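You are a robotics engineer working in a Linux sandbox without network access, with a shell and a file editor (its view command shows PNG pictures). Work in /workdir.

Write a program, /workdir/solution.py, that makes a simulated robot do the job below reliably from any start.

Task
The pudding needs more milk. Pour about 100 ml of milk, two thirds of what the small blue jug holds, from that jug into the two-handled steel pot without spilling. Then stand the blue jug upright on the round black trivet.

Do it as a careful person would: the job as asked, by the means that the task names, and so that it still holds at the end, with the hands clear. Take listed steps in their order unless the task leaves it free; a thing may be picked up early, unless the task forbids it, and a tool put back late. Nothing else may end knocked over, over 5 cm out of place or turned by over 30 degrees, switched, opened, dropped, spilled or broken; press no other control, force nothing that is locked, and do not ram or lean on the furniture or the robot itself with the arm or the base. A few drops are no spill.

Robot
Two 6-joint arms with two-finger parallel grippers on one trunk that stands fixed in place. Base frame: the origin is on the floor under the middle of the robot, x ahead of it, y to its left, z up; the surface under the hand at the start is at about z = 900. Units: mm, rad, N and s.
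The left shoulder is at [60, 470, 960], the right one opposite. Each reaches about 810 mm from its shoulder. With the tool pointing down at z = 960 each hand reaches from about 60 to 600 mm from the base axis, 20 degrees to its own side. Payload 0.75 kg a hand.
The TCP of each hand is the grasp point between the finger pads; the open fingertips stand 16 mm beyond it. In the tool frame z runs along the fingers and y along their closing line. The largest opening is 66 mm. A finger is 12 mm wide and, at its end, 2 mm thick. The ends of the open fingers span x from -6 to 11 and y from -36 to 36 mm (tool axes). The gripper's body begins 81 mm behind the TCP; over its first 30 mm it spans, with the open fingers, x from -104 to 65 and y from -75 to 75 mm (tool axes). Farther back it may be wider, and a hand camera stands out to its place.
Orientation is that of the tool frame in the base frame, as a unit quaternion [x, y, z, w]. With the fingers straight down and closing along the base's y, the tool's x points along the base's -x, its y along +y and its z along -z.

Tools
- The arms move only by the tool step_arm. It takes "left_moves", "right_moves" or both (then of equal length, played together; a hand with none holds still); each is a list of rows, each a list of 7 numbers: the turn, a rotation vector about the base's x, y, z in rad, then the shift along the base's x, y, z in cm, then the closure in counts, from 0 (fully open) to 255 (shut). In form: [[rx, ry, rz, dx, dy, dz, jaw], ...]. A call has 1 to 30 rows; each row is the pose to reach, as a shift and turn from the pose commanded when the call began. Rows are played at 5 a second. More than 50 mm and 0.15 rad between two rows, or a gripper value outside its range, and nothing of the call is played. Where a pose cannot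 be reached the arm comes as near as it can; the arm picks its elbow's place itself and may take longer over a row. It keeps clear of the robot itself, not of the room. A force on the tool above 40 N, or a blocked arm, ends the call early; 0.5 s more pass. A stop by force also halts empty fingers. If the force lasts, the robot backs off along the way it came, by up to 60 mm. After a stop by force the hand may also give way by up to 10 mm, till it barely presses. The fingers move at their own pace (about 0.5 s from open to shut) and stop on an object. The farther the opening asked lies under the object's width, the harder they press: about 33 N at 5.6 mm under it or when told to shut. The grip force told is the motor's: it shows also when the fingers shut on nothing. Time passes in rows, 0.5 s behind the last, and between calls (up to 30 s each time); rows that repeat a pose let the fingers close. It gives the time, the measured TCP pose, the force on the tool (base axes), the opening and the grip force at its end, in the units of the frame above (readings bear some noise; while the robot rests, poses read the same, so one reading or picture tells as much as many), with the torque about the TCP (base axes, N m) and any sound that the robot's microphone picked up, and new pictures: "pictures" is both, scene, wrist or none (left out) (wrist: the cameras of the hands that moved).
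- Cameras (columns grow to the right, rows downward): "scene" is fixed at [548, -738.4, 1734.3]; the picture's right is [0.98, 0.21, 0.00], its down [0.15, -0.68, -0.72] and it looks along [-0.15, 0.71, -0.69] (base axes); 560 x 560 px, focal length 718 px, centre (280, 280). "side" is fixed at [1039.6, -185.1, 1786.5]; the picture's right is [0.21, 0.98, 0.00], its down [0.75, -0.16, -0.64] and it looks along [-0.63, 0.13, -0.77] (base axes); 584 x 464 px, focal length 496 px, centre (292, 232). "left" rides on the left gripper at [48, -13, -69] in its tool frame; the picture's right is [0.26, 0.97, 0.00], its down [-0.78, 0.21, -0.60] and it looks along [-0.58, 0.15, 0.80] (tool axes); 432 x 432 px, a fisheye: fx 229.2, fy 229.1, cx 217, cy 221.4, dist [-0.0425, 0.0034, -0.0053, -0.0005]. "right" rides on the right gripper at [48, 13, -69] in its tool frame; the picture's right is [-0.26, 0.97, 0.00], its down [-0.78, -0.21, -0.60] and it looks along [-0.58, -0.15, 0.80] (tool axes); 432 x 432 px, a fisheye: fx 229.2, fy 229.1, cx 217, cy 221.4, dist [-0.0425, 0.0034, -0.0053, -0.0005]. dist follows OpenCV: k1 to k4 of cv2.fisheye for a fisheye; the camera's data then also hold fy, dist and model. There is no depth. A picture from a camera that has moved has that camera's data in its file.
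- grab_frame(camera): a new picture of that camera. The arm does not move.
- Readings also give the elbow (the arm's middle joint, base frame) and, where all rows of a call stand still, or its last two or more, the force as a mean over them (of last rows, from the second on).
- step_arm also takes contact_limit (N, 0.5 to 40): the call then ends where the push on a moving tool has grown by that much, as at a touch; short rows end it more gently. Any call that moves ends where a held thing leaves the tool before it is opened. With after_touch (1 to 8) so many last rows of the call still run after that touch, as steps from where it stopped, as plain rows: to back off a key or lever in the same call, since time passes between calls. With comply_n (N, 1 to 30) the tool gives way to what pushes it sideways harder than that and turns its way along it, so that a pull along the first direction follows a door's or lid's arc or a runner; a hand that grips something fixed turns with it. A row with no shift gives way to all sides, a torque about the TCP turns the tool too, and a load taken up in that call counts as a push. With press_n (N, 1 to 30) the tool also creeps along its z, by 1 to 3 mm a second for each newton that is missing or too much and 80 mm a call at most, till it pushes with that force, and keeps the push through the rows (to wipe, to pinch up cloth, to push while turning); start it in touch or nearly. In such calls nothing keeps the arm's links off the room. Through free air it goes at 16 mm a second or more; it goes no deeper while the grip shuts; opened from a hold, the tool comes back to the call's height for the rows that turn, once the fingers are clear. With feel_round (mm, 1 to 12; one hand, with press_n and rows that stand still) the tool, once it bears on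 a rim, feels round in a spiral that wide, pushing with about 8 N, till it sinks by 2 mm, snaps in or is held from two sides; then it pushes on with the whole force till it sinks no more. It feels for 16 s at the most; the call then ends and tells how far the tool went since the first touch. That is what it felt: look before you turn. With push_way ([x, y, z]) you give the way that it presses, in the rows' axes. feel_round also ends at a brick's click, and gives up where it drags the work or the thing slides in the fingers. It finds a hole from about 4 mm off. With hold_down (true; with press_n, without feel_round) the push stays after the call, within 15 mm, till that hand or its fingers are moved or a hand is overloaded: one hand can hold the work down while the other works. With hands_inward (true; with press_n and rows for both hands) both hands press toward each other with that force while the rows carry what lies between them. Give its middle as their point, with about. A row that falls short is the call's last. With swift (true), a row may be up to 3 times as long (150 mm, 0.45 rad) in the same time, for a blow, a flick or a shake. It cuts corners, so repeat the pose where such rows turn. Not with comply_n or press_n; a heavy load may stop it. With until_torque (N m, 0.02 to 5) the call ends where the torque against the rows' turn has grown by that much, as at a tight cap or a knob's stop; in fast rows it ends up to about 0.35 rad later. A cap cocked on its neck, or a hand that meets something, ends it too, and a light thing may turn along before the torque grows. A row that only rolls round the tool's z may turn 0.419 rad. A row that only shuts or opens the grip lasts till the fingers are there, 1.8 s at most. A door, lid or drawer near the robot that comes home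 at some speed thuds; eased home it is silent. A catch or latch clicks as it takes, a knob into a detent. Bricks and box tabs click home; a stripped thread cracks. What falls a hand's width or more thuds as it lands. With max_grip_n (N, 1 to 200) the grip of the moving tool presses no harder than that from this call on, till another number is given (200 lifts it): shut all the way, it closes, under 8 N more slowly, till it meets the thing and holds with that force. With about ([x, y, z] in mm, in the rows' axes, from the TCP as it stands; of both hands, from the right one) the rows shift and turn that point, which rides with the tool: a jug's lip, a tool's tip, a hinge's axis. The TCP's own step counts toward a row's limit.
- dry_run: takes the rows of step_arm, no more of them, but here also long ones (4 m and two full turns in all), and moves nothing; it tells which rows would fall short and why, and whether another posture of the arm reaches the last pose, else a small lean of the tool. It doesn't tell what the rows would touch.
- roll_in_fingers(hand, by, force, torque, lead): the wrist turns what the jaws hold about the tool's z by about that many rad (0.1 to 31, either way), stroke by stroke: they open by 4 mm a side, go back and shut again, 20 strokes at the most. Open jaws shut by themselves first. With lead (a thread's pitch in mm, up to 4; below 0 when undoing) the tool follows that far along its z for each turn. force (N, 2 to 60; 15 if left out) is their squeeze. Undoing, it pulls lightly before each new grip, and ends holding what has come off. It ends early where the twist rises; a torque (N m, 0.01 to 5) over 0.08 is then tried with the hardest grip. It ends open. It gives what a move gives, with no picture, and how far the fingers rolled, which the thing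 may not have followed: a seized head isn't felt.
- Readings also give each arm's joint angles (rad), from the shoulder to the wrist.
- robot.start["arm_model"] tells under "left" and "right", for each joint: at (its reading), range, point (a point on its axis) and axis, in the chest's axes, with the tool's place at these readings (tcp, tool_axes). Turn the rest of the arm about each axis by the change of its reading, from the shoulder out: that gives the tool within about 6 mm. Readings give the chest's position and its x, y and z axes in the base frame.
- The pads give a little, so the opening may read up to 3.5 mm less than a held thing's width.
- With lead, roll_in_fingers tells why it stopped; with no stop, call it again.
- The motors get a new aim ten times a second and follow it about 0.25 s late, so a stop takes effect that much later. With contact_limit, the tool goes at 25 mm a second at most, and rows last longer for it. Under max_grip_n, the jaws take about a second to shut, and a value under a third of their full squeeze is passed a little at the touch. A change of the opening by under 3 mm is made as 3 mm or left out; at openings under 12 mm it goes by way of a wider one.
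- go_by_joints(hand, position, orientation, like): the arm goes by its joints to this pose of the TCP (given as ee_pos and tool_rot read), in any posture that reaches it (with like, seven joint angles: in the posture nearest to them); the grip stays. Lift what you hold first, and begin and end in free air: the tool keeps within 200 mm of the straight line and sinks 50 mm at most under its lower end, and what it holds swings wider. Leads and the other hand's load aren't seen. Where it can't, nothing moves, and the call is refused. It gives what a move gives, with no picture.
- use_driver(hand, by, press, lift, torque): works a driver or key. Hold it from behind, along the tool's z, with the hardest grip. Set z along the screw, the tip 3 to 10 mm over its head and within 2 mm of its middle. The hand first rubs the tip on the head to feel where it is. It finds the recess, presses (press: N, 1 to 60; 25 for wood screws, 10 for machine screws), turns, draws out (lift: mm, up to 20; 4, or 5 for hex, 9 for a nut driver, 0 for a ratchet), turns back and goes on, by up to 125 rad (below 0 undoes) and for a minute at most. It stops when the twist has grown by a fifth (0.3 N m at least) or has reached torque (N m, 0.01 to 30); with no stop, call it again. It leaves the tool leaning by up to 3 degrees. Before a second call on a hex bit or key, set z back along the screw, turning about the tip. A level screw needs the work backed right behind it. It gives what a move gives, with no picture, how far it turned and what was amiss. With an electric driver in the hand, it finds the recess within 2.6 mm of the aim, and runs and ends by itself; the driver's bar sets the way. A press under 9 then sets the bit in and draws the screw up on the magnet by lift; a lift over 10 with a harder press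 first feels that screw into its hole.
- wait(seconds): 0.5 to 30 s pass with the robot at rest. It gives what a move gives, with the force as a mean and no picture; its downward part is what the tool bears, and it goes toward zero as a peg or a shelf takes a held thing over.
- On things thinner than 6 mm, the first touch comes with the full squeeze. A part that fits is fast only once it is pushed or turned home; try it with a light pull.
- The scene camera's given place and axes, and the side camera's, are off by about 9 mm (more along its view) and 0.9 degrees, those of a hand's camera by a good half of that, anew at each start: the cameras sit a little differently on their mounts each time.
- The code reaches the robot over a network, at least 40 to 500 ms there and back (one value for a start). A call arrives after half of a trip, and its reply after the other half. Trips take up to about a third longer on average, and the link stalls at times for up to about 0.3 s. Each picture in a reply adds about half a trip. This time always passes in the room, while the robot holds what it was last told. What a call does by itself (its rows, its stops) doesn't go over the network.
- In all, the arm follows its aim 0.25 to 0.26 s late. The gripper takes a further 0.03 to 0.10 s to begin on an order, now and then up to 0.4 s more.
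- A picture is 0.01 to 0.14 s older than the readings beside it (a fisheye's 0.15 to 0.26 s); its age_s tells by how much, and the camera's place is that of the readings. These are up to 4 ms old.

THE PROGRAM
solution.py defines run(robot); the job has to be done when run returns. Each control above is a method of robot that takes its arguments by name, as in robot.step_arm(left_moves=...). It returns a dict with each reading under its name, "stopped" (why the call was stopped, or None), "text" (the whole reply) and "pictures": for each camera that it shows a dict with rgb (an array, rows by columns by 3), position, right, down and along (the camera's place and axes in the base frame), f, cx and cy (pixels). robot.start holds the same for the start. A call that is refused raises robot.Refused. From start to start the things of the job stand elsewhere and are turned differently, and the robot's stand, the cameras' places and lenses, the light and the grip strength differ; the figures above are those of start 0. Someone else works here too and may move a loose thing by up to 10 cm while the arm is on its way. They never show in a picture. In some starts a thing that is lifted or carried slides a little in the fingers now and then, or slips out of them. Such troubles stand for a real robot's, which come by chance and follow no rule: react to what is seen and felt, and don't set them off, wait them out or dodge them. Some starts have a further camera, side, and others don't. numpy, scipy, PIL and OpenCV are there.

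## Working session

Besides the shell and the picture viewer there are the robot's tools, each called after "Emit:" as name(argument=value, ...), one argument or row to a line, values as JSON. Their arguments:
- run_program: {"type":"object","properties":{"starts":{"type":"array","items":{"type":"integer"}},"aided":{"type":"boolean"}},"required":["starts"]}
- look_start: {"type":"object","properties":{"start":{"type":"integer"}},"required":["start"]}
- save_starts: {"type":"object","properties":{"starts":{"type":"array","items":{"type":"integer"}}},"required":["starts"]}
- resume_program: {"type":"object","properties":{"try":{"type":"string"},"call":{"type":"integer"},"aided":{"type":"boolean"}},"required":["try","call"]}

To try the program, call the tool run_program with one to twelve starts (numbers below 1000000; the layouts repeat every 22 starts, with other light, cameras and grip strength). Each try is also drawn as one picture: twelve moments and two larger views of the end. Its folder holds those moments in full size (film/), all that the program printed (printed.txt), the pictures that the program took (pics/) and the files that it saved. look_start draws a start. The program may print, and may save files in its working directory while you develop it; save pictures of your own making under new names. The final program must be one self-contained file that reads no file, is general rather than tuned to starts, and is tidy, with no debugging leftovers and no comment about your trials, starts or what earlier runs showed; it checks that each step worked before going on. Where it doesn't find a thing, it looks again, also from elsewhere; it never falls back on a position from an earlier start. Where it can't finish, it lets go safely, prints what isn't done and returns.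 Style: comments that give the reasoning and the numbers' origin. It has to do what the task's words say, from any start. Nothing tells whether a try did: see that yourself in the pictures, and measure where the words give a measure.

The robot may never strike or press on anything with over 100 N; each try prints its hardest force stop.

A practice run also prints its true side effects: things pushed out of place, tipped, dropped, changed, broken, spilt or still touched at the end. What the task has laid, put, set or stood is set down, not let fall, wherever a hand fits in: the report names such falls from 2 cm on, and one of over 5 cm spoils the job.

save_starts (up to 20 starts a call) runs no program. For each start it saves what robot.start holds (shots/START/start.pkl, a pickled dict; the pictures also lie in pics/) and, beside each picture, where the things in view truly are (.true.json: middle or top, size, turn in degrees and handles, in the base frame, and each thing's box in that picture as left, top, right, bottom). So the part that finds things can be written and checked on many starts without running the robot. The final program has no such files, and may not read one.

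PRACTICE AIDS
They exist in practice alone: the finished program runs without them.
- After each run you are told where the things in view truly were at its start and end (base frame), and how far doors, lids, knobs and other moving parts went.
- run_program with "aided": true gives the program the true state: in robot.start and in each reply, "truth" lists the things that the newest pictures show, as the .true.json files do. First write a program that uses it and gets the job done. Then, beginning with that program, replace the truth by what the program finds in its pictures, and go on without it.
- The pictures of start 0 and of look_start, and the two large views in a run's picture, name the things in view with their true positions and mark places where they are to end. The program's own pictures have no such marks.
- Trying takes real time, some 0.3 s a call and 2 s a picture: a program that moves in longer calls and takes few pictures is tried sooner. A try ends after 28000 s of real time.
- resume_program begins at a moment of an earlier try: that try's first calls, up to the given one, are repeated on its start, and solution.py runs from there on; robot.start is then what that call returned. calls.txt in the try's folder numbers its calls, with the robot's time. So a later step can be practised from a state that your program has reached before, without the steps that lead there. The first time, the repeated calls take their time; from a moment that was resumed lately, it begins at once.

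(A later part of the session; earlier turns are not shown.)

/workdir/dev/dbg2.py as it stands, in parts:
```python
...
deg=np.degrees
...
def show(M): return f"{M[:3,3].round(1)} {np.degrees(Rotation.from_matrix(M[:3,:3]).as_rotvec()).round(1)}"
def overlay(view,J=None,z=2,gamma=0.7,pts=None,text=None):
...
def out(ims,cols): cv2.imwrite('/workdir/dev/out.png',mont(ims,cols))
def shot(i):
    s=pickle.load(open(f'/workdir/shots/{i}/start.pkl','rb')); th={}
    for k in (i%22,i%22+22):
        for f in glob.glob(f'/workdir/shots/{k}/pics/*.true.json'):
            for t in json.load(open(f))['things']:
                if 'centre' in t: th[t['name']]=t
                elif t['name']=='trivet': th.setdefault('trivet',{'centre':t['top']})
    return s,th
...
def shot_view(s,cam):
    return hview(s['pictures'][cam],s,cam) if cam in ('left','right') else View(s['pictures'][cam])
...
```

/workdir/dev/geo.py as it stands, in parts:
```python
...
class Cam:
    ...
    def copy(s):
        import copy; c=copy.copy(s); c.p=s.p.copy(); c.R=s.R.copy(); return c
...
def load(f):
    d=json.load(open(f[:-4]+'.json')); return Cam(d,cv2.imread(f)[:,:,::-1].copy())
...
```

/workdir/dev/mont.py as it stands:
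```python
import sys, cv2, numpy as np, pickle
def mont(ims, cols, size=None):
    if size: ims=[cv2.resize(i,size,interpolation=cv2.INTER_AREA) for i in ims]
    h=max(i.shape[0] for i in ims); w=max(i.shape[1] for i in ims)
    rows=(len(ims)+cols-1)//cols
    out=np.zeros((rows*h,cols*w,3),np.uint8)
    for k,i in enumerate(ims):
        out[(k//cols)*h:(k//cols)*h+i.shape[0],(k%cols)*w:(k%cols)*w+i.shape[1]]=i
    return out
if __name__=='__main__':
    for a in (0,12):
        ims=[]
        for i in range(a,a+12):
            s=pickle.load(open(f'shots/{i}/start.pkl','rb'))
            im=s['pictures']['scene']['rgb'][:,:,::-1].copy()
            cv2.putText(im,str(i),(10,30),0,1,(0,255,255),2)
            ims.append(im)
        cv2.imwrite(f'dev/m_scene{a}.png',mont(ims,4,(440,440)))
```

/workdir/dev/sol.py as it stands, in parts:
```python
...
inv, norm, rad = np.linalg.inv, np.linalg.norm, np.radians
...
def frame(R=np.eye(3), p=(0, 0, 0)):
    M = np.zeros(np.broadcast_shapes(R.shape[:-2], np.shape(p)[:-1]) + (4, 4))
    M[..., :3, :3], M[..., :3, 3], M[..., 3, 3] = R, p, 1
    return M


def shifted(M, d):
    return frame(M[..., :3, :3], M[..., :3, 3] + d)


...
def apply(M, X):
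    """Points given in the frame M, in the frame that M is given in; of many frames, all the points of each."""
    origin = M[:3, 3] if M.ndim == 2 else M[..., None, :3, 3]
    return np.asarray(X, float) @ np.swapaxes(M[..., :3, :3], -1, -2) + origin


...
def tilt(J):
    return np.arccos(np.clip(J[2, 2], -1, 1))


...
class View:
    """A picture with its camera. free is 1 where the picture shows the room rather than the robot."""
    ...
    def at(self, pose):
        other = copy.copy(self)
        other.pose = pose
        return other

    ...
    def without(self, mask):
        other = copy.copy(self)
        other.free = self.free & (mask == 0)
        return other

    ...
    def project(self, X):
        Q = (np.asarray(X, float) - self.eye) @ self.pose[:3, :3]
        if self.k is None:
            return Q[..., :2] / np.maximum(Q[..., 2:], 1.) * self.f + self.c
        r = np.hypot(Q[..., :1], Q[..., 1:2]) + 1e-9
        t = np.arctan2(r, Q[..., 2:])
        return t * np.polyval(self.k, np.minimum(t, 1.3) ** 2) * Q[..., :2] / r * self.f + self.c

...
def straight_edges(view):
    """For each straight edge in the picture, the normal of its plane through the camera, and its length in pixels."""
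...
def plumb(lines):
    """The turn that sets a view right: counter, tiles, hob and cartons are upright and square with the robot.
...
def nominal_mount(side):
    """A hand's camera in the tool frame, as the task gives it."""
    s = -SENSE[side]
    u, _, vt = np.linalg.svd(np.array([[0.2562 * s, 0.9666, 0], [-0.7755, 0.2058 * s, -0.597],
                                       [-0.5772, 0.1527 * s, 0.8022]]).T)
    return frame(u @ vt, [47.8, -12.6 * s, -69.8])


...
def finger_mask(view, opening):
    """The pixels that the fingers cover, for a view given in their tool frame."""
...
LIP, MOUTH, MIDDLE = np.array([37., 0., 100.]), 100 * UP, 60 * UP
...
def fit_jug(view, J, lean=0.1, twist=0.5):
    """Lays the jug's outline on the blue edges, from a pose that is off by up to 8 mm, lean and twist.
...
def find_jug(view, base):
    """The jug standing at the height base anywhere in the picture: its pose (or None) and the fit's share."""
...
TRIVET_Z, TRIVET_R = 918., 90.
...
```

View /workdir/runs/025_start132/film.png

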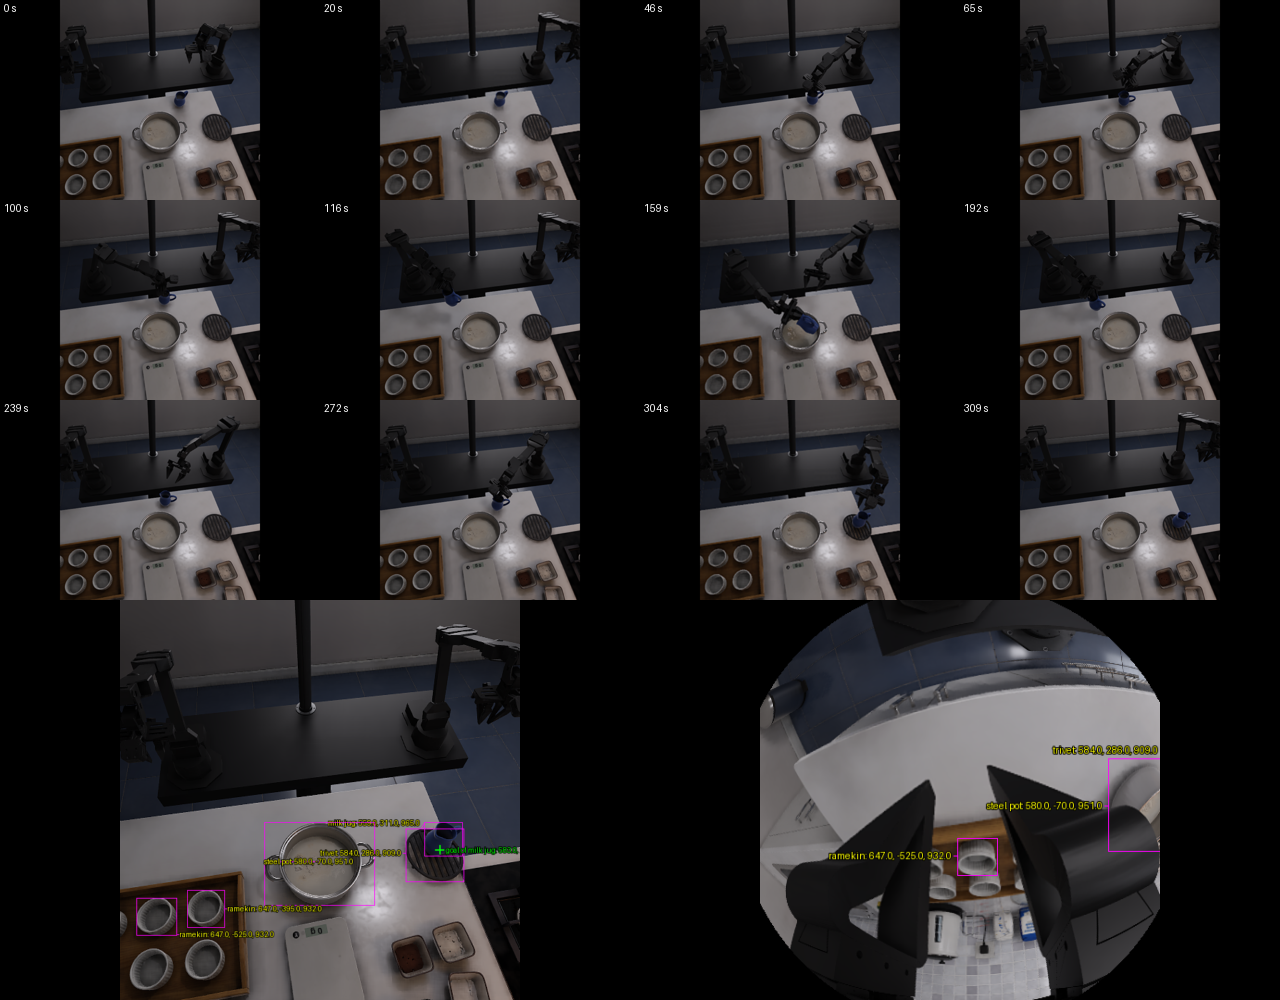

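```bash
cd /workdir; ls runs/025_start132/pics/*.png | xargs -n1 basename | tail -22 | tr '\n' ' '; tail -45 runs/025_start132/calls.txt | tr '\n' ';'
```

```text
167_scene.png 168_side.png 171_left.png 174_left.png 178_left.png 181_left.png 183_left.png 189_left.png 190_scene.png 192_left.png 193_scene.png 195_left.png 196_scene.png 198_left.png 199_scene.png 202_left.png 203_scene.png 204_scene.png 216_left.png 220_left.png 221_scene.png 222_side.png 154 256.6 s step_arm;155 256.7 s grab_frame;156 258.5 s step_arm;157 259.5 s step_arm;158 259.6 s grab_frame;159 261.8 s step_arm;160 261.9 s grab_frame;161 263.6 s step_arm;162 264.7 s step_arm;163 265.7 s step_arm;164 266.7 s step_arm;165 266.9 s grab_frame;166 267.1 s grab_frame;167 271.2 s step_arm;168 271.3 s grab_frame;169 271.6 s grab_frame;170 275.6 s step_arm;171 275.8 s grab_frame;172 276.0 s grab_frame;173 279.9 s step_arm;174 280.0 s grab_frame;175 280.2 s grab_frame;176 283.3 s step_arm;177 285.5 s step_arm;178 285.7 s grab_frame;179 285.9 s grab_frame;180 286.7 s grab_frame;181 288.4 s step_arm;182 289.4 s step_arm;183 290.5 s step_arm;184 291.5 s step_arm;185 292.5 s step_arm;186 293.6 s step_arm;187 294.6 s step_arm;188 295.6 s step_arm;189 296.7 s step_arm;190 297.8 s step_arm;191 299.8 s step_arm;192 299.9 s grab_frame;193 301.7 s step_arm;194 304.1 s step_arm;195 304.3 s grab_frame;196 304.5 s grab_frame;197 305.3 s grab_frame;198 309.3 s step_arm;
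```

```bash
cd /workdir/dev; cat > t31.py <<'E'
from dbg2 import *
d=f'/workdir/runs/{sys.argv[1]}/pics/'; ims=[]; c0=np.array([float(a) for a in sys.argv[2].split(',')])
for n in sys.argv[3:]:
    p=json.load(open(d+n+'.json')); p['rgb']=cv2.imread(d+n+'.png')[:,:,::-1]; v=View(p)
    if 'left' in n or 'right' in n: im=cv2.resize(overlay(v,None,z=2,gamma=0.55,text=n),(500,500),interpolation=cv2.INTER_AREA)
    else:
        im=overlay(v,None,z=4,gamma=0.55); c=((v.project(c0)+.5)*4).astype(int)
        im=np.pad(im,((250,250),(250,250),(0,0)))[c[1]:c[1]+500,c[0]:c[0]+500].copy(); cv2.putText(im,n,(5,22),0,0.7,(0,255,255),2)
        J,s=find_jug(v,TRIVET_Z)
        if J is not None: print(n,show(J),round(s,2),'tilt',deg(tilt(J)).round(1))
    ims.append(im)
out(ims,3)
E
python t31.py 025_start132 570,295,950 202_left 204_scene 216_left 220_left 221_scene 222_side
```

```text
204_scene [570.1 274.  921.3] [ -0.5  -1.  141.5] 0.47 tilt 0.8
221_scene [568.7 272.6 912.7] [ -5.1   5.5 130.1] 0.66 tilt 6.0
222_side [567.7 288.3 930.9] [ -5.8   2.6 115.6] 0.91 tilt 5.3
```

View /workdir/dev/out.png

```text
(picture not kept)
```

```bash
cd /workdir/dev; md5sum ../solution.py; cp ../solution.py final_v1.py; cat h_faults.py | head -40; python t29.py 025; grep -h -A3 '"trivet"' ../shots/0/pics/*side*.true.json | head -5; python - <<'E'
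import json,glob
for f in glob.glob('/workdir/shots/0/pics/*.true.json'):
    for t in json.load(open(f))['things']:
        if t['name'] in('trivet','milk jug'): print(f[-22:],t)
E
```

```text
813a814172051146f8315e318b740d1d  ../solution.py
def HOOK(R):
    jug=[t for t in R.start['truth'] if t['name']=='milk jug'][0]['centre']
    case={(340,128):"topup",(370,233):"topup",(326,171):"topup"}.get((round(jug[0]),round(jug[1])))
    R.say('case',case,'x')
    J=sol.Job; n=[0]
    def once(name,k,act,after=False):
        f=getattr(J,name); n=[0]
        def g(s,*a,**kw):
            n[0]+=1
            if n[0]==k and not after: act(s)
            r=f(s,*a,**kw)
            if n[0]==k and after: act(s)
            return r
        setattr(J,name,g)
    if case=='topup': once('pour',1,lambda s: setattr(s,'misread',rad(-5.5)))
    if case=='giveup':
        w=J.watch
        def bad(s,*a): raise sol.Hitch('injected')
        J.watch=bad
    if case=='moved':
        def lie(s): s.jug=shifted(s.jug@frame(rz(0.6)),[-40,85,0])
        once('scout',1,lie,True)
    if case=='drop':
        def drop(s): s.hand.grip(90); s.hand.grip(SHUT)
        once('carry',2,drop,True)
    if case=='potmoved':
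        sv=J.survey; st={'on':True}
        def survey(s):
            r=sv(s)
            if s.way_back is not None: st['on']=False
            if st['on'] and s.pot is not None: s.pot=s.pot+[0,70,0]
            return r
        J.survey=survey
025_start132 [('003', 150), ('166', 49)]
025_start133 [('003', 152), ('173', 51), ('178', None), ('236', None)]
025_start134 [('004', 147), ('111', 44), ('118', None)]
025_start135 [('003', None), ('006', 151), ('016', 150), ('150', 155), ('245', 45), ('306', 53)]
025_start136 [('003', 151), ('172', 55), ('177', 51), ('226', None)]
025_start137 [('003', 151), ('111', None), ('115', 55)]
025_start138 [('003', 151), ('056', 150), ('154', None), ('248', 59), ('253', None), ('301', None)]
025_start139 [('003', 149), ('154', 151), ('243', 48), ('298', None), ('339', None), ('379', None)]
025_start140 [('004', 146), ('064', 145), ('163', 49), ('170', None)]
025_start141 [('003', 151), ('172', 49), ('177', None), ('226', None)]
{"time_s": 0.0, "things": [{"name": "milk jug", "centre": [365.0, 111.0, 950.0], "size": [115.0, 75.0, 100.0], "yaw": 125.0, "tilt": 0, "foot_top_z": [900.0, 1000.0], "handles": [[334.0, 155.0, 964.0]], "box": [334, 209, 375, 259]}, {"name": "steel pot", "centre": [580.0, -70.0, 951.0], "size": [313.0, 231.0, 101.0], "yaw": -90.0, "tilt": 0, "foot_top_z": [900.0, 1001.0], "box": [214, 265, 380, 389]}, {"name": "trivet", "top": [584.0, 285.0, 918.0], "size": [122.0, 122.0], "yaw": 0.0}, {"name": "ramekin", "centre": [647.0, -525.0, 932.0], "size": [90.0, 88.0, 46.0], "yaw": -53.0, "tilt": 0, "foot_top_z": [909.0, 955.0], "box": [15, 385, 78, 445]}, {"name": "ramekin", "centre": [647.0, -395.0, 932.0], "size": [90.0, 88.0, 46.0], "yaw": -90.0, "tilt": 0, "foot_top_z": [909.0, 955.0], "box": [95, 371, 153, 430]}, {"name":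 "trivet", "centre": [584.0, 285.0, 909.0], "size": [180.0, 180.0, 18.0], "yaw": 0.0, "tilt": 0, "foot_top_z": [900.0, 918.0], "box": [422, 273, 512, 350]}]}
ics/000_side.true.json {'name': 'milk jug', 'centre': [365.0, 111.0, 950.0], 'size': [115.0, 75.0, 100.0], 'yaw': 125.0, 'tilt': 0, 'foot_top_z': [900.0, 1000.0], 'handles': [[334.0, 155.0, 964.0]], 'box': [334, 209, 375, 259]}
ics/000_side.true.json {'name': 'trivet', 'top': [584.0, 285.0, 918.0], 'size': [122.0, 122.0], 'yaw': 0.0}
ics/000_side.true.json {'name': 'trivet', 'centre': [584.0, 285.0, 909.0], 'size': [180.0, 180.0, 18.0], 'yaw': 0.0, 'tilt': 0, 'foot_top_z': [900.0, 918.0], 'box': [422, 273, 512, 350]}
cs/000_scene.true.json {'name': 'milk jug', 'centre': [365.0, 111.0, 950.0], 'size': [115.0, 75.0, 100.0], 'yaw': 125.0, 'tilt': 0, 'foot_top_z': [900.0, 1000.0], 'handles': [[334.0, 155.0, 964.0]], 'box': [252, 220, 298, 295]}
cs/000_scene.true.json {'name': 'trivet', 'top': [584.0, 285.0, 918.0], 'size': [122.0, 122.0], 'yaw': 0.0}
cs/000_scene.true.json {'name': 'trivet', 'centre': [584.0, 285.0, 909.0], 'size': [180.0, 180.0, 18.0], 'yaw': 0.0, 'tilt': 0, 'foot_top_z': [900.0, 918.0], 'box': [361, 192, 463, 262]}
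cs/000_right.true.json {'name': 'milk jug', 'centre': [365.0, 111.0, 950.0], 'size': [115.0, 75.0, 100.0], 'yaw': 125.0, 'tilt': 0, 'foot_top_z': [900.0, 1000.0], 'handles': [[334.0, 155.0, 964.0]]}
cs/000_right.true.json {'name': 'trivet', 'top': [584.0, 285.0, 918.0], 'size': [122.0, 122.0], 'yaw': 0.0}
cs/000_right.true.json {'name': 'trivet', 'centre': [584.0, 285.0, 909.0], 'size': [180.0, 180.0, 18.0], 'yaw': 0.0, 'tilt': 0, 'foot_top_z': [900.0, 918.0]}
ics/000_left.true.json {'name': 'milk jug', 'centre': [365.0, 111.0, 950.0], 'size': [115.0, 75.0, 100.0], 'yaw': 125.0, 'tilt': 0, 'foot_top_z': [900.0, 1000.0], 'handles': [[334.0, 155.0, 964.0]], 'box': [109, 141, 182, 200]}
ics/000_left.true.json {'name': 'trivet', 'top': [584.0, 285.0, 918.0], 'size': [122.0, 122.0], 'yaw': 0.0}
ics/000_left.true.json {'name': 'trivet', 'centre': [584.0, 285.0, 909.0], 'size': [180.0, 180.0, 18.0], 'yaw': 0.0, 'tilt': 0, 'foot_top_z': [900.0, 918.0], 'box': [185, 233, 265, 293]}
```

```bash
cd /workdir; cat > solution.py <<'E'
def run(robot):
    for k in range(2):
        r=robot.grab_frame(camera='side')
        for t in r.get('truth',[]):
            if t['name'] in ('milk jug','trivet'): print(t)
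        robot.wait(seconds=3)
E
```

```text
(no output)
```

Emit:
resume_program(
  try="025_start132",
  call=197,
  aided=true,
)

```text
start 132: the program ran to its end; ended at 313 s after 4 calls; force stops 0; side effects: none; picture: runs/026_start132/film.png
truly, at the start (base frame, mm): milk jug middle [365.0, 111.0, 950.0], turned 125.0 degrees; steel pot middle [580.0, -70.0, 951.0], turned -90.0 degrees; trivet top [584.0, 285.0, 918.0], turned 0.0 degrees; ramekin middle [647.0, -525.0, 932.0], turned -53.0 degrees; trivet middle [584.0, 285.0, 909.0], turned 0.0 degrees; ramekin middle [647.0, -395.0, 932.0], turned -90.0 degrees
truly, at the end (base frame, mm): milk jug middle [559.0, 311.0, 965.0], turned 106.0 degrees; steel pot middle [580.0, -70.0, 951.0], turned -90.0 degrees; trivet top [583.0, 287.0, 918.0], turned 0.0 degrees; trivet middle [584.0, 286.0, 909.0], turned 0.0 degrees; flour bowl middle [840.0, 235.0, 924.0], turned -84.0 degrees; front right knob middle [693.0, 567.0, 921.0], turned to 0.0 degrees (shut 0.0, open 160.0); medium burner cap middle [820.0, 487.0, 931.0], turned -90.0 degrees; medium burner crown middle [820.0, 487.0, 923.0], turned -90.0 degrees; pan support middle [820.0, 487.0, 931.0], turned -90.0 degrees; cocoa bowl middle [855.0, 120.0, 924.0], turned -85.0 degrees; top baking drawer unit drawer middle [529.0, 28.0, 779.0], slid to 0.0 (shut 0.0, open 470.0); back right knob middle [693.0, 620.0, 921.0], turned to 0.0 degrees (shut 0.0, open 160.0); ramekin middle [647.0, -525.0, 932.0], turned -53.0 degrees; ramekin middle [647.0, -395.0, 932.0], turned -90.0 degrees; back left knob middle [693.0, 673.0, 921.0], turned to 0.0 degrees (shut 0.0, open 160.0); starch bowl middle [955.0, 230.0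, 924.0], turned -98.0 degrees
truly, parts that move: top baking drawer unit drawer slides from 0 (shut) to 470 (open) mm: 0 at the start, 0 to 0 on the way, 0 at the end; second baking drawer unit drawer slides from 0 (shut) to 470 (open) mm: 0 at the start, 0 to 0 on the way, 0 at the end; oven temperature dial turns from 0 (shut) to 260 (open) degrees: 0 at the start, 0 to 0 on the way, 0 at the end; kitchen scale tare button slides from 0 (shut) to 2 (open) mm: -0 at the start, -0 to -0 on the way, -0 at the end; front right knob turns from 0 (shut) to 160 (open) degrees: 0 at the start, 0 to 0 on the way, 0 at the end; back right knob turns from 0 (shut) to 160 (open) degrees: 0 at the start, 0 to 0 on the way, 0 at the end; back left knob turns from 0 (shut) to 160 (open) degrees: 0 at the start, 0 to 0 on the way, 0 at the end
{'name': 'milk jug', 'centre': [559.0, 311.0, 965.0], 'size': [115.0, 75.0, 100.0], 'yaw': 106.0, 'tilt': 8, 'foot_top_z': [907.0, 1023.0], 'handles': [[544.0, 363.0, 971.0]]}
{'name': 'trivet', 'top': [583.0, 287.0, 918.0], 'size': [122.0, 122.0], 'yaw': 0.0}
{'name': 'trivet', 'centre': [584.0, 286.0, 909.0], 'size': [180.0, 180.0, 18.0], 'yaw': 0.0, 'tilt': 8, 'foot_top_z': [884.0, 935.0]}
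{'name': 'milk jug', 'centre': [559.0, 311.0, 965.0], 'size': [115.0, 75.0, 100.0], 'yaw': 106.0, 'tilt': 8, 'foot_top_z': [907.0, 1023.0], 'handles': [[544.0, 363.0, 971.0]]}
{'name': 'trivet', 'top': [583.0, 287.0, 918.0], 'size': [122.0, 122.0], 'yaw': 0.0}
{'name': 'trivet', 'centre': [584.0, 286.0, 909.0], 'size': [180.0, 180.0, 18.0], 'yaw': 0.0, 'tilt': 8, 'foot_top_z': [884.0, 935.0]}
```

```bash
cd /workdir; cp dev/final_v1.py solution.py; ls runs | tail -3
```

```text
025_start140
025_start141
026_start132
```

```bash
cd /workdir/dev; cat > t32.py <<'E'
from dbg2 import *
ims=[]
for i in [int(a) for a in sys.argv[1:]]:
    s,th=shot(i); T=np.array(th['trivet']['centre'],float)
    for cam in ('side','scene'):
        if cam not in s['pictures']: continue
        v=shot_view(s,cam); g=np.arange(-150,150,1.)
        X=np.stack(np.broadcast_arrays(T[0]-g[:,None],T[1]-g[None],900.),-1); uv=v.project(X).astype(np.float32)
        im=cv2.remap(v.rgb[:,:,::-1].copy(),uv[...,0],uv[...,1],cv2.INTER_CUBIC); im=(255*(im/255.)**0.6).astype('uint8')
        cv2.putText(im,f"{i} {cam} y{T[1]:.0f} yaw{th['trivet'].get('yaw')}",(5,16),0,0.5,(0,255,255),2); ims.append(im)
out(ims,5)
E
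python t32.py 0 14 5 9 19 12 2 22 36 27
```

```text
(no output)
```

View /workdir/dev/out.png

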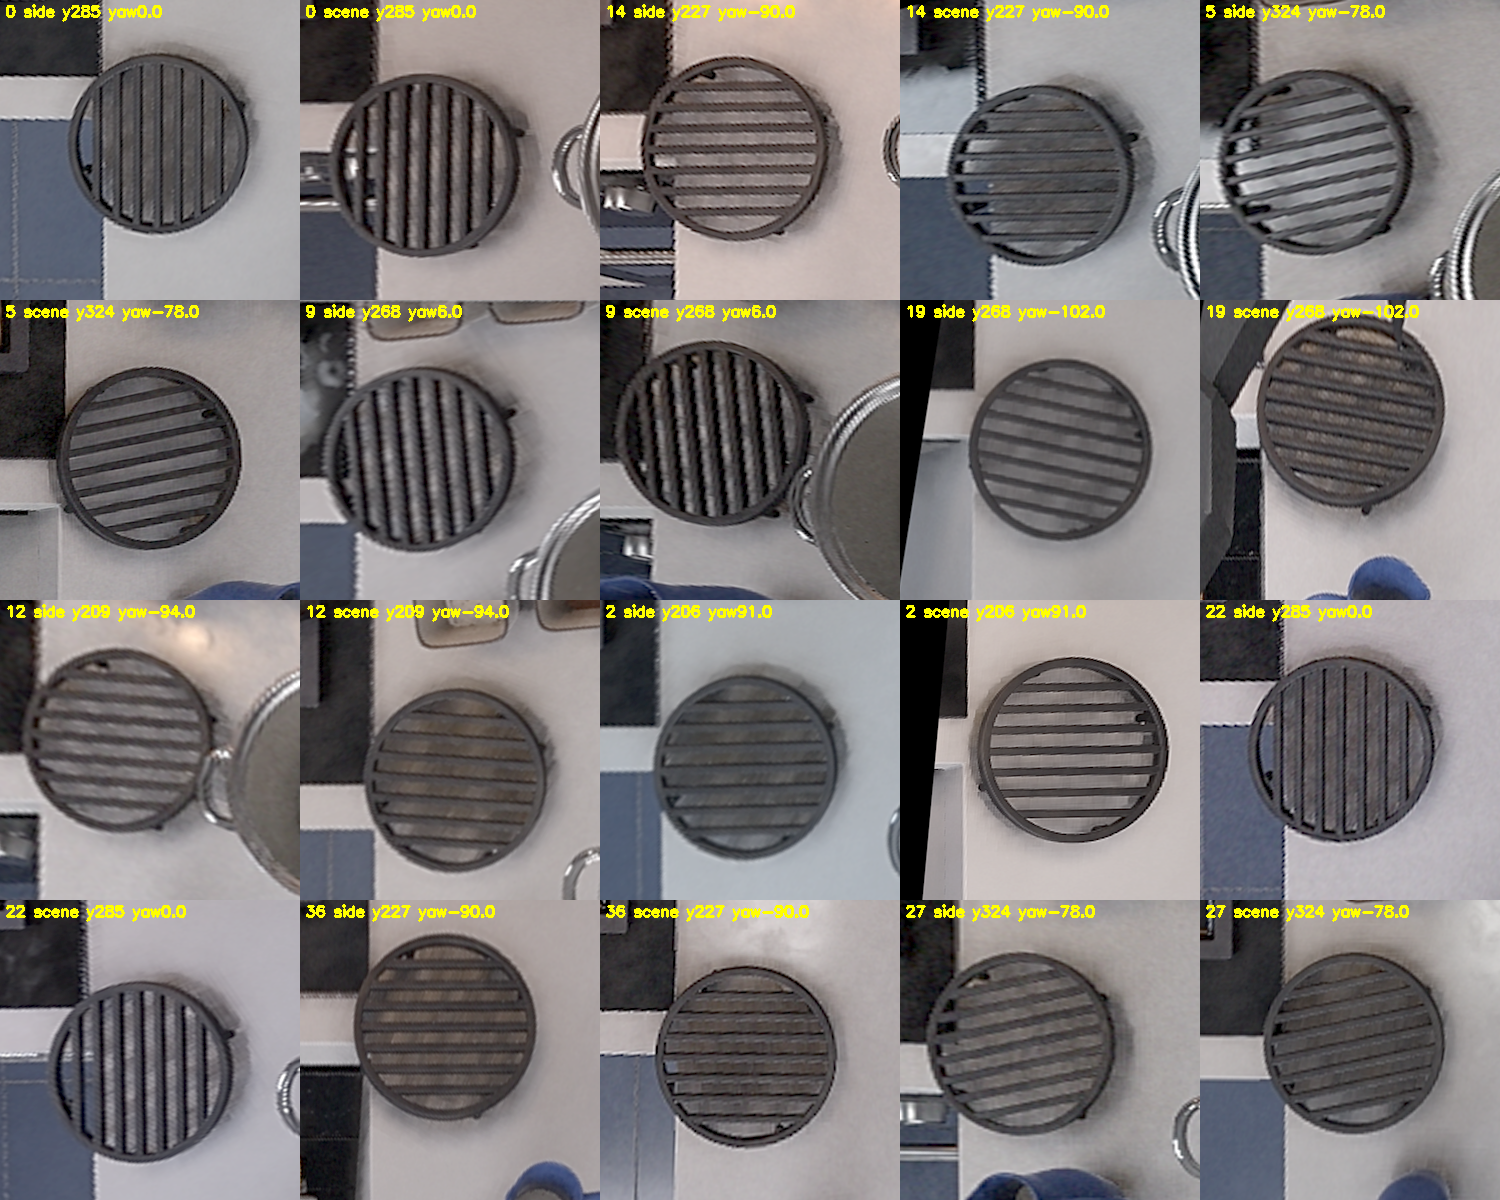

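```bash
cd /workdir/dev; cat > t33.py <<'E'
# how well is the lean of the jug on the trivet seen in the last pictures?
from dbg2 import *
import os
from multiprocessing import Pool
def load(f):
    p=json.load(open(f[:-3]+'json')); p['rgb']=cv2.imread(f)[:,:,::-1]; return View(p)
def lean(J): return deg(J[:2,2]).round(1)
def one(d):
    s=d.split('/')[-1]; fs=sorted(glob.glob(d+'/pics/*_left.png'))
    for f in fs[-2:]:
        v=load(f); m=shifted(nominal_mount('left'),[4,0,-7]); y,x=(np.indices(v.free.shape)-v.c[::-1,None,None])/v.f[0]
        v=v.without(finger_mask(v.at(m),27)|finger_mask(v.at(m),66)|(np.hypot(x,y)>1)|(y>0.63))
        J,q=find_jug(v,TRIVET_Z)
        if J is None or q<0.5: s+='  hand -'; continue
        J,q=fit_jug(v,J); R=plumb(straight_edges(v))
        s+=f'  hand d{norm(apply(J,MOUTH)-v.eye):.0f} q{q:.2f} read {lean(J)} lev {lean(frame(R)@J)}'
    for cam in ('scene','side'):
        v=load(sorted(glob.glob(d+f'/pics/*_{cam}.png'))[-1]); J,q=find_jug(v,TRIVET_Z)
        if J is None: s+=f'  {cam} -'; continue
        J,q=fit_jug(v,J,lean=0.2); s+=f'  {cam} q{q:.2f} {lean(J)}'
    return s
if __name__=='__main__':
    for s in Pool(4).map(one,sorted(sum((glob.glob(f'/workdir/runs/{a}*') for a in sys.argv[1:]),[]))): print(s[9:])
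E
time python t33.py 024 025
```

```text
120  hand d131 q0.95 read [-0.6  1.6] lev [ 1.9 -0.1]  hand d190 q0.97 read [-0.5  2.7] lev [-1.  1.]  scene q0.97 [-0.6  1.1]  side q0.96 [-0.2  0.9]
121  hand d83 q0.80 read [2.1 3.4] lev [-0.8  1.4]  hand d128 q0.95 read [2.1 3.4] lev [0.3 1.7]  scene q0.79 [-0.3  0.2]  side q0.75 [ 0.7 -0.2]
122  hand d94 q0.97 read [3.7 6.4] lev [ 5.  -0.1]  hand d143 q0.99 read [3.3 6.5] lev [3.2 0.4]  scene q0.81 [-0.2  0.7]  side q0.75 [-1.3  0. ]
123  hand d94 q0.82 read [-6.9  5.1] lev [-4.   5.2]  hand d147 q0.96 read [ 0.1 -0.7] lev [0.8 0.5]  scene q0.76 [0.  2.8]  side q0.95 [-0.1 -0.6]
124  hand d94 q0.93 read [ 0.7 -2.7] lev [ 1.1 -0.7]  hand d144 q0.96 read [ 0.6 -2.7] lev [0.  0.1]  scene q0.84 [-1.   5.5]  side q0.79 [-0.4  1.3]
125  hand d128 q0.94 read [ 1.1 -0. ] lev [2.2 0.7]  hand d198 q0.97 read [ 0.7 -1.7] lev [-0.8  0.2]  scene q0.90 [-0.5  2.1]  side q0.95 [-0.  -0.4]
126  hand d89 q0.84 read [0.7 1. ] lev [2.6 0.5]  hand d140 q0.92 read [0.8 1.2] lev [-0.4 -0.5]  scene q0.78 [-0.9  0.6]  side q0.92 [-0.5 -0.2]
127  hand d90 q0.95 read [-0.4 -2.2] lev [2.8 0.3]  hand d133 q0.95 read [-0.7 -2.3] lev [2.4 2. ]  scene q0.86 [-0.5  0.9]  side q0.69 [ 0.6 -0. ]
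128  hand d154 q0.99 read [-0.7 -2.9] lev [ 0.8 -0.5]  hand d193 q0.98 read [-0.5 -5.3] lev [-1.   0.7]  scene q0.97 [ 0.4 -0.8]  side q0.86 [-1.2  0.7]
129  hand d91 q0.92 read [-1.7  1. ] lev [ 0.  -0.3]  hand d141 q0.96 read [-1.9  0.8] lev [ 0.4 -0.8]  scene q0.89 [0.5 1. ]  side q0.91 [0.2 0.8]
130  hand d90 q1.00 read [ 0.7 -0.5] lev [ 8.4 -0.7]  hand d145 q0.99 read [ 0.6 -0.5] lev [ 2.1 -0.9]  scene q0.21 [-0.2  0.5]  side q0.80 [0.  0.4]
131  hand d81 q0.97 read [-0.5 -0.1] lev [-4.8  0.1]  hand d130 q0.89 read [-1. -0.] lev [-1.1 -0.3]  scene q0.86 [-0.3 -0.6]  side q0.82 [-1.2  2. ]
132  hand d89 q0.87 read [-2.6  3.5] lev [-0.4  5.7]  hand d145 q0.91 read [-2.6  3.6] lev [-1.5  6.6]  scene q0.68 [-2.6  7.1]  side q0.92 [-3.1  6.1]
133  hand d95 q0.96 read [-0.3 -2.4] lev [1.3 0.4]  hand d144 q0.99 read [-0.4 -2.6] lev [ 0.9 -0.5]  scene q0.95 [-0.7 -0.3]  side q0.90 [-0.2 -0.2]
134  hand d89 q0.97 read [4.  4.2] lev [-0.7  1.3]  hand d132 q1.00 read [3.5 4.3] lev [ 3.4 -2.3]  scene q0.94 [-0.3 -0.4]  side q0.82 [-2.   0.3]
135  hand d89 q0.92 read [0.5 1.3] lev [-2.8 -2.1]  hand d137 q0.97 read [0.2 1.3] lev [ 0.6 -2.8]  scene q0.82 [ 0.1 -0. ]  side q0.89 [0.1 1.2]
136  hand d92 q0.98 read [-2.  -2.4] lev [ 1.7 -4.8]  hand d145 q1.00 read [-2.3 -2. ] lev [ 4.2 -3.5]  scene q0.75 [0.5 0.3]  side q0.86 [0.8 1.1]
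137  hand d137 q0.97 read [2.1 3.5] lev [ 1.4 -1. ]  hand d198 q0.98 read [1.2 4.9] lev [-2.   0.8]  scene q0.96 [-0.9  1. ]  side q0.88 [ 0.2 -1.1]
138  hand d92 q1.00 read [0.5 0.3] lev [ 0.6 -0.4]  hand d142 q0.99 read [0.4 0.1] lev [-1.4  1. ]  scene q0.85 [-0.7  1.7]  side q0.92 [-1.1  0.4]
139  hand d102 q0.94 read [-6.   7.2] lev [-9.8  6.7]  hand d160 q0.97 read [1.4 0.8] lev [-5.1  1. ]  scene q0.77 [-1.2 -0.4]  side q0.99 [ 0.2 -0.1]
140  hand d91 q0.99 read [-0.1 -0.7] lev [-2.1 -9.3]  hand d142 q0.98 read [-0.4 -0.7] lev [ 0.6 -0.9]  scene q0.89 [-0.2  0. ]  side -
141  hand d91 q0.98 read [2.2 3.1] lev [0.5 2. ]  hand d136 q0.98 read [2.  3.1] lev [-2.8  1.5]  scene q0.94 [-0.7  1.4]  side q0.86 [-1.2  5. ]
real	0m26.685s
user	0m48.164s
sys	0m0.767s
```

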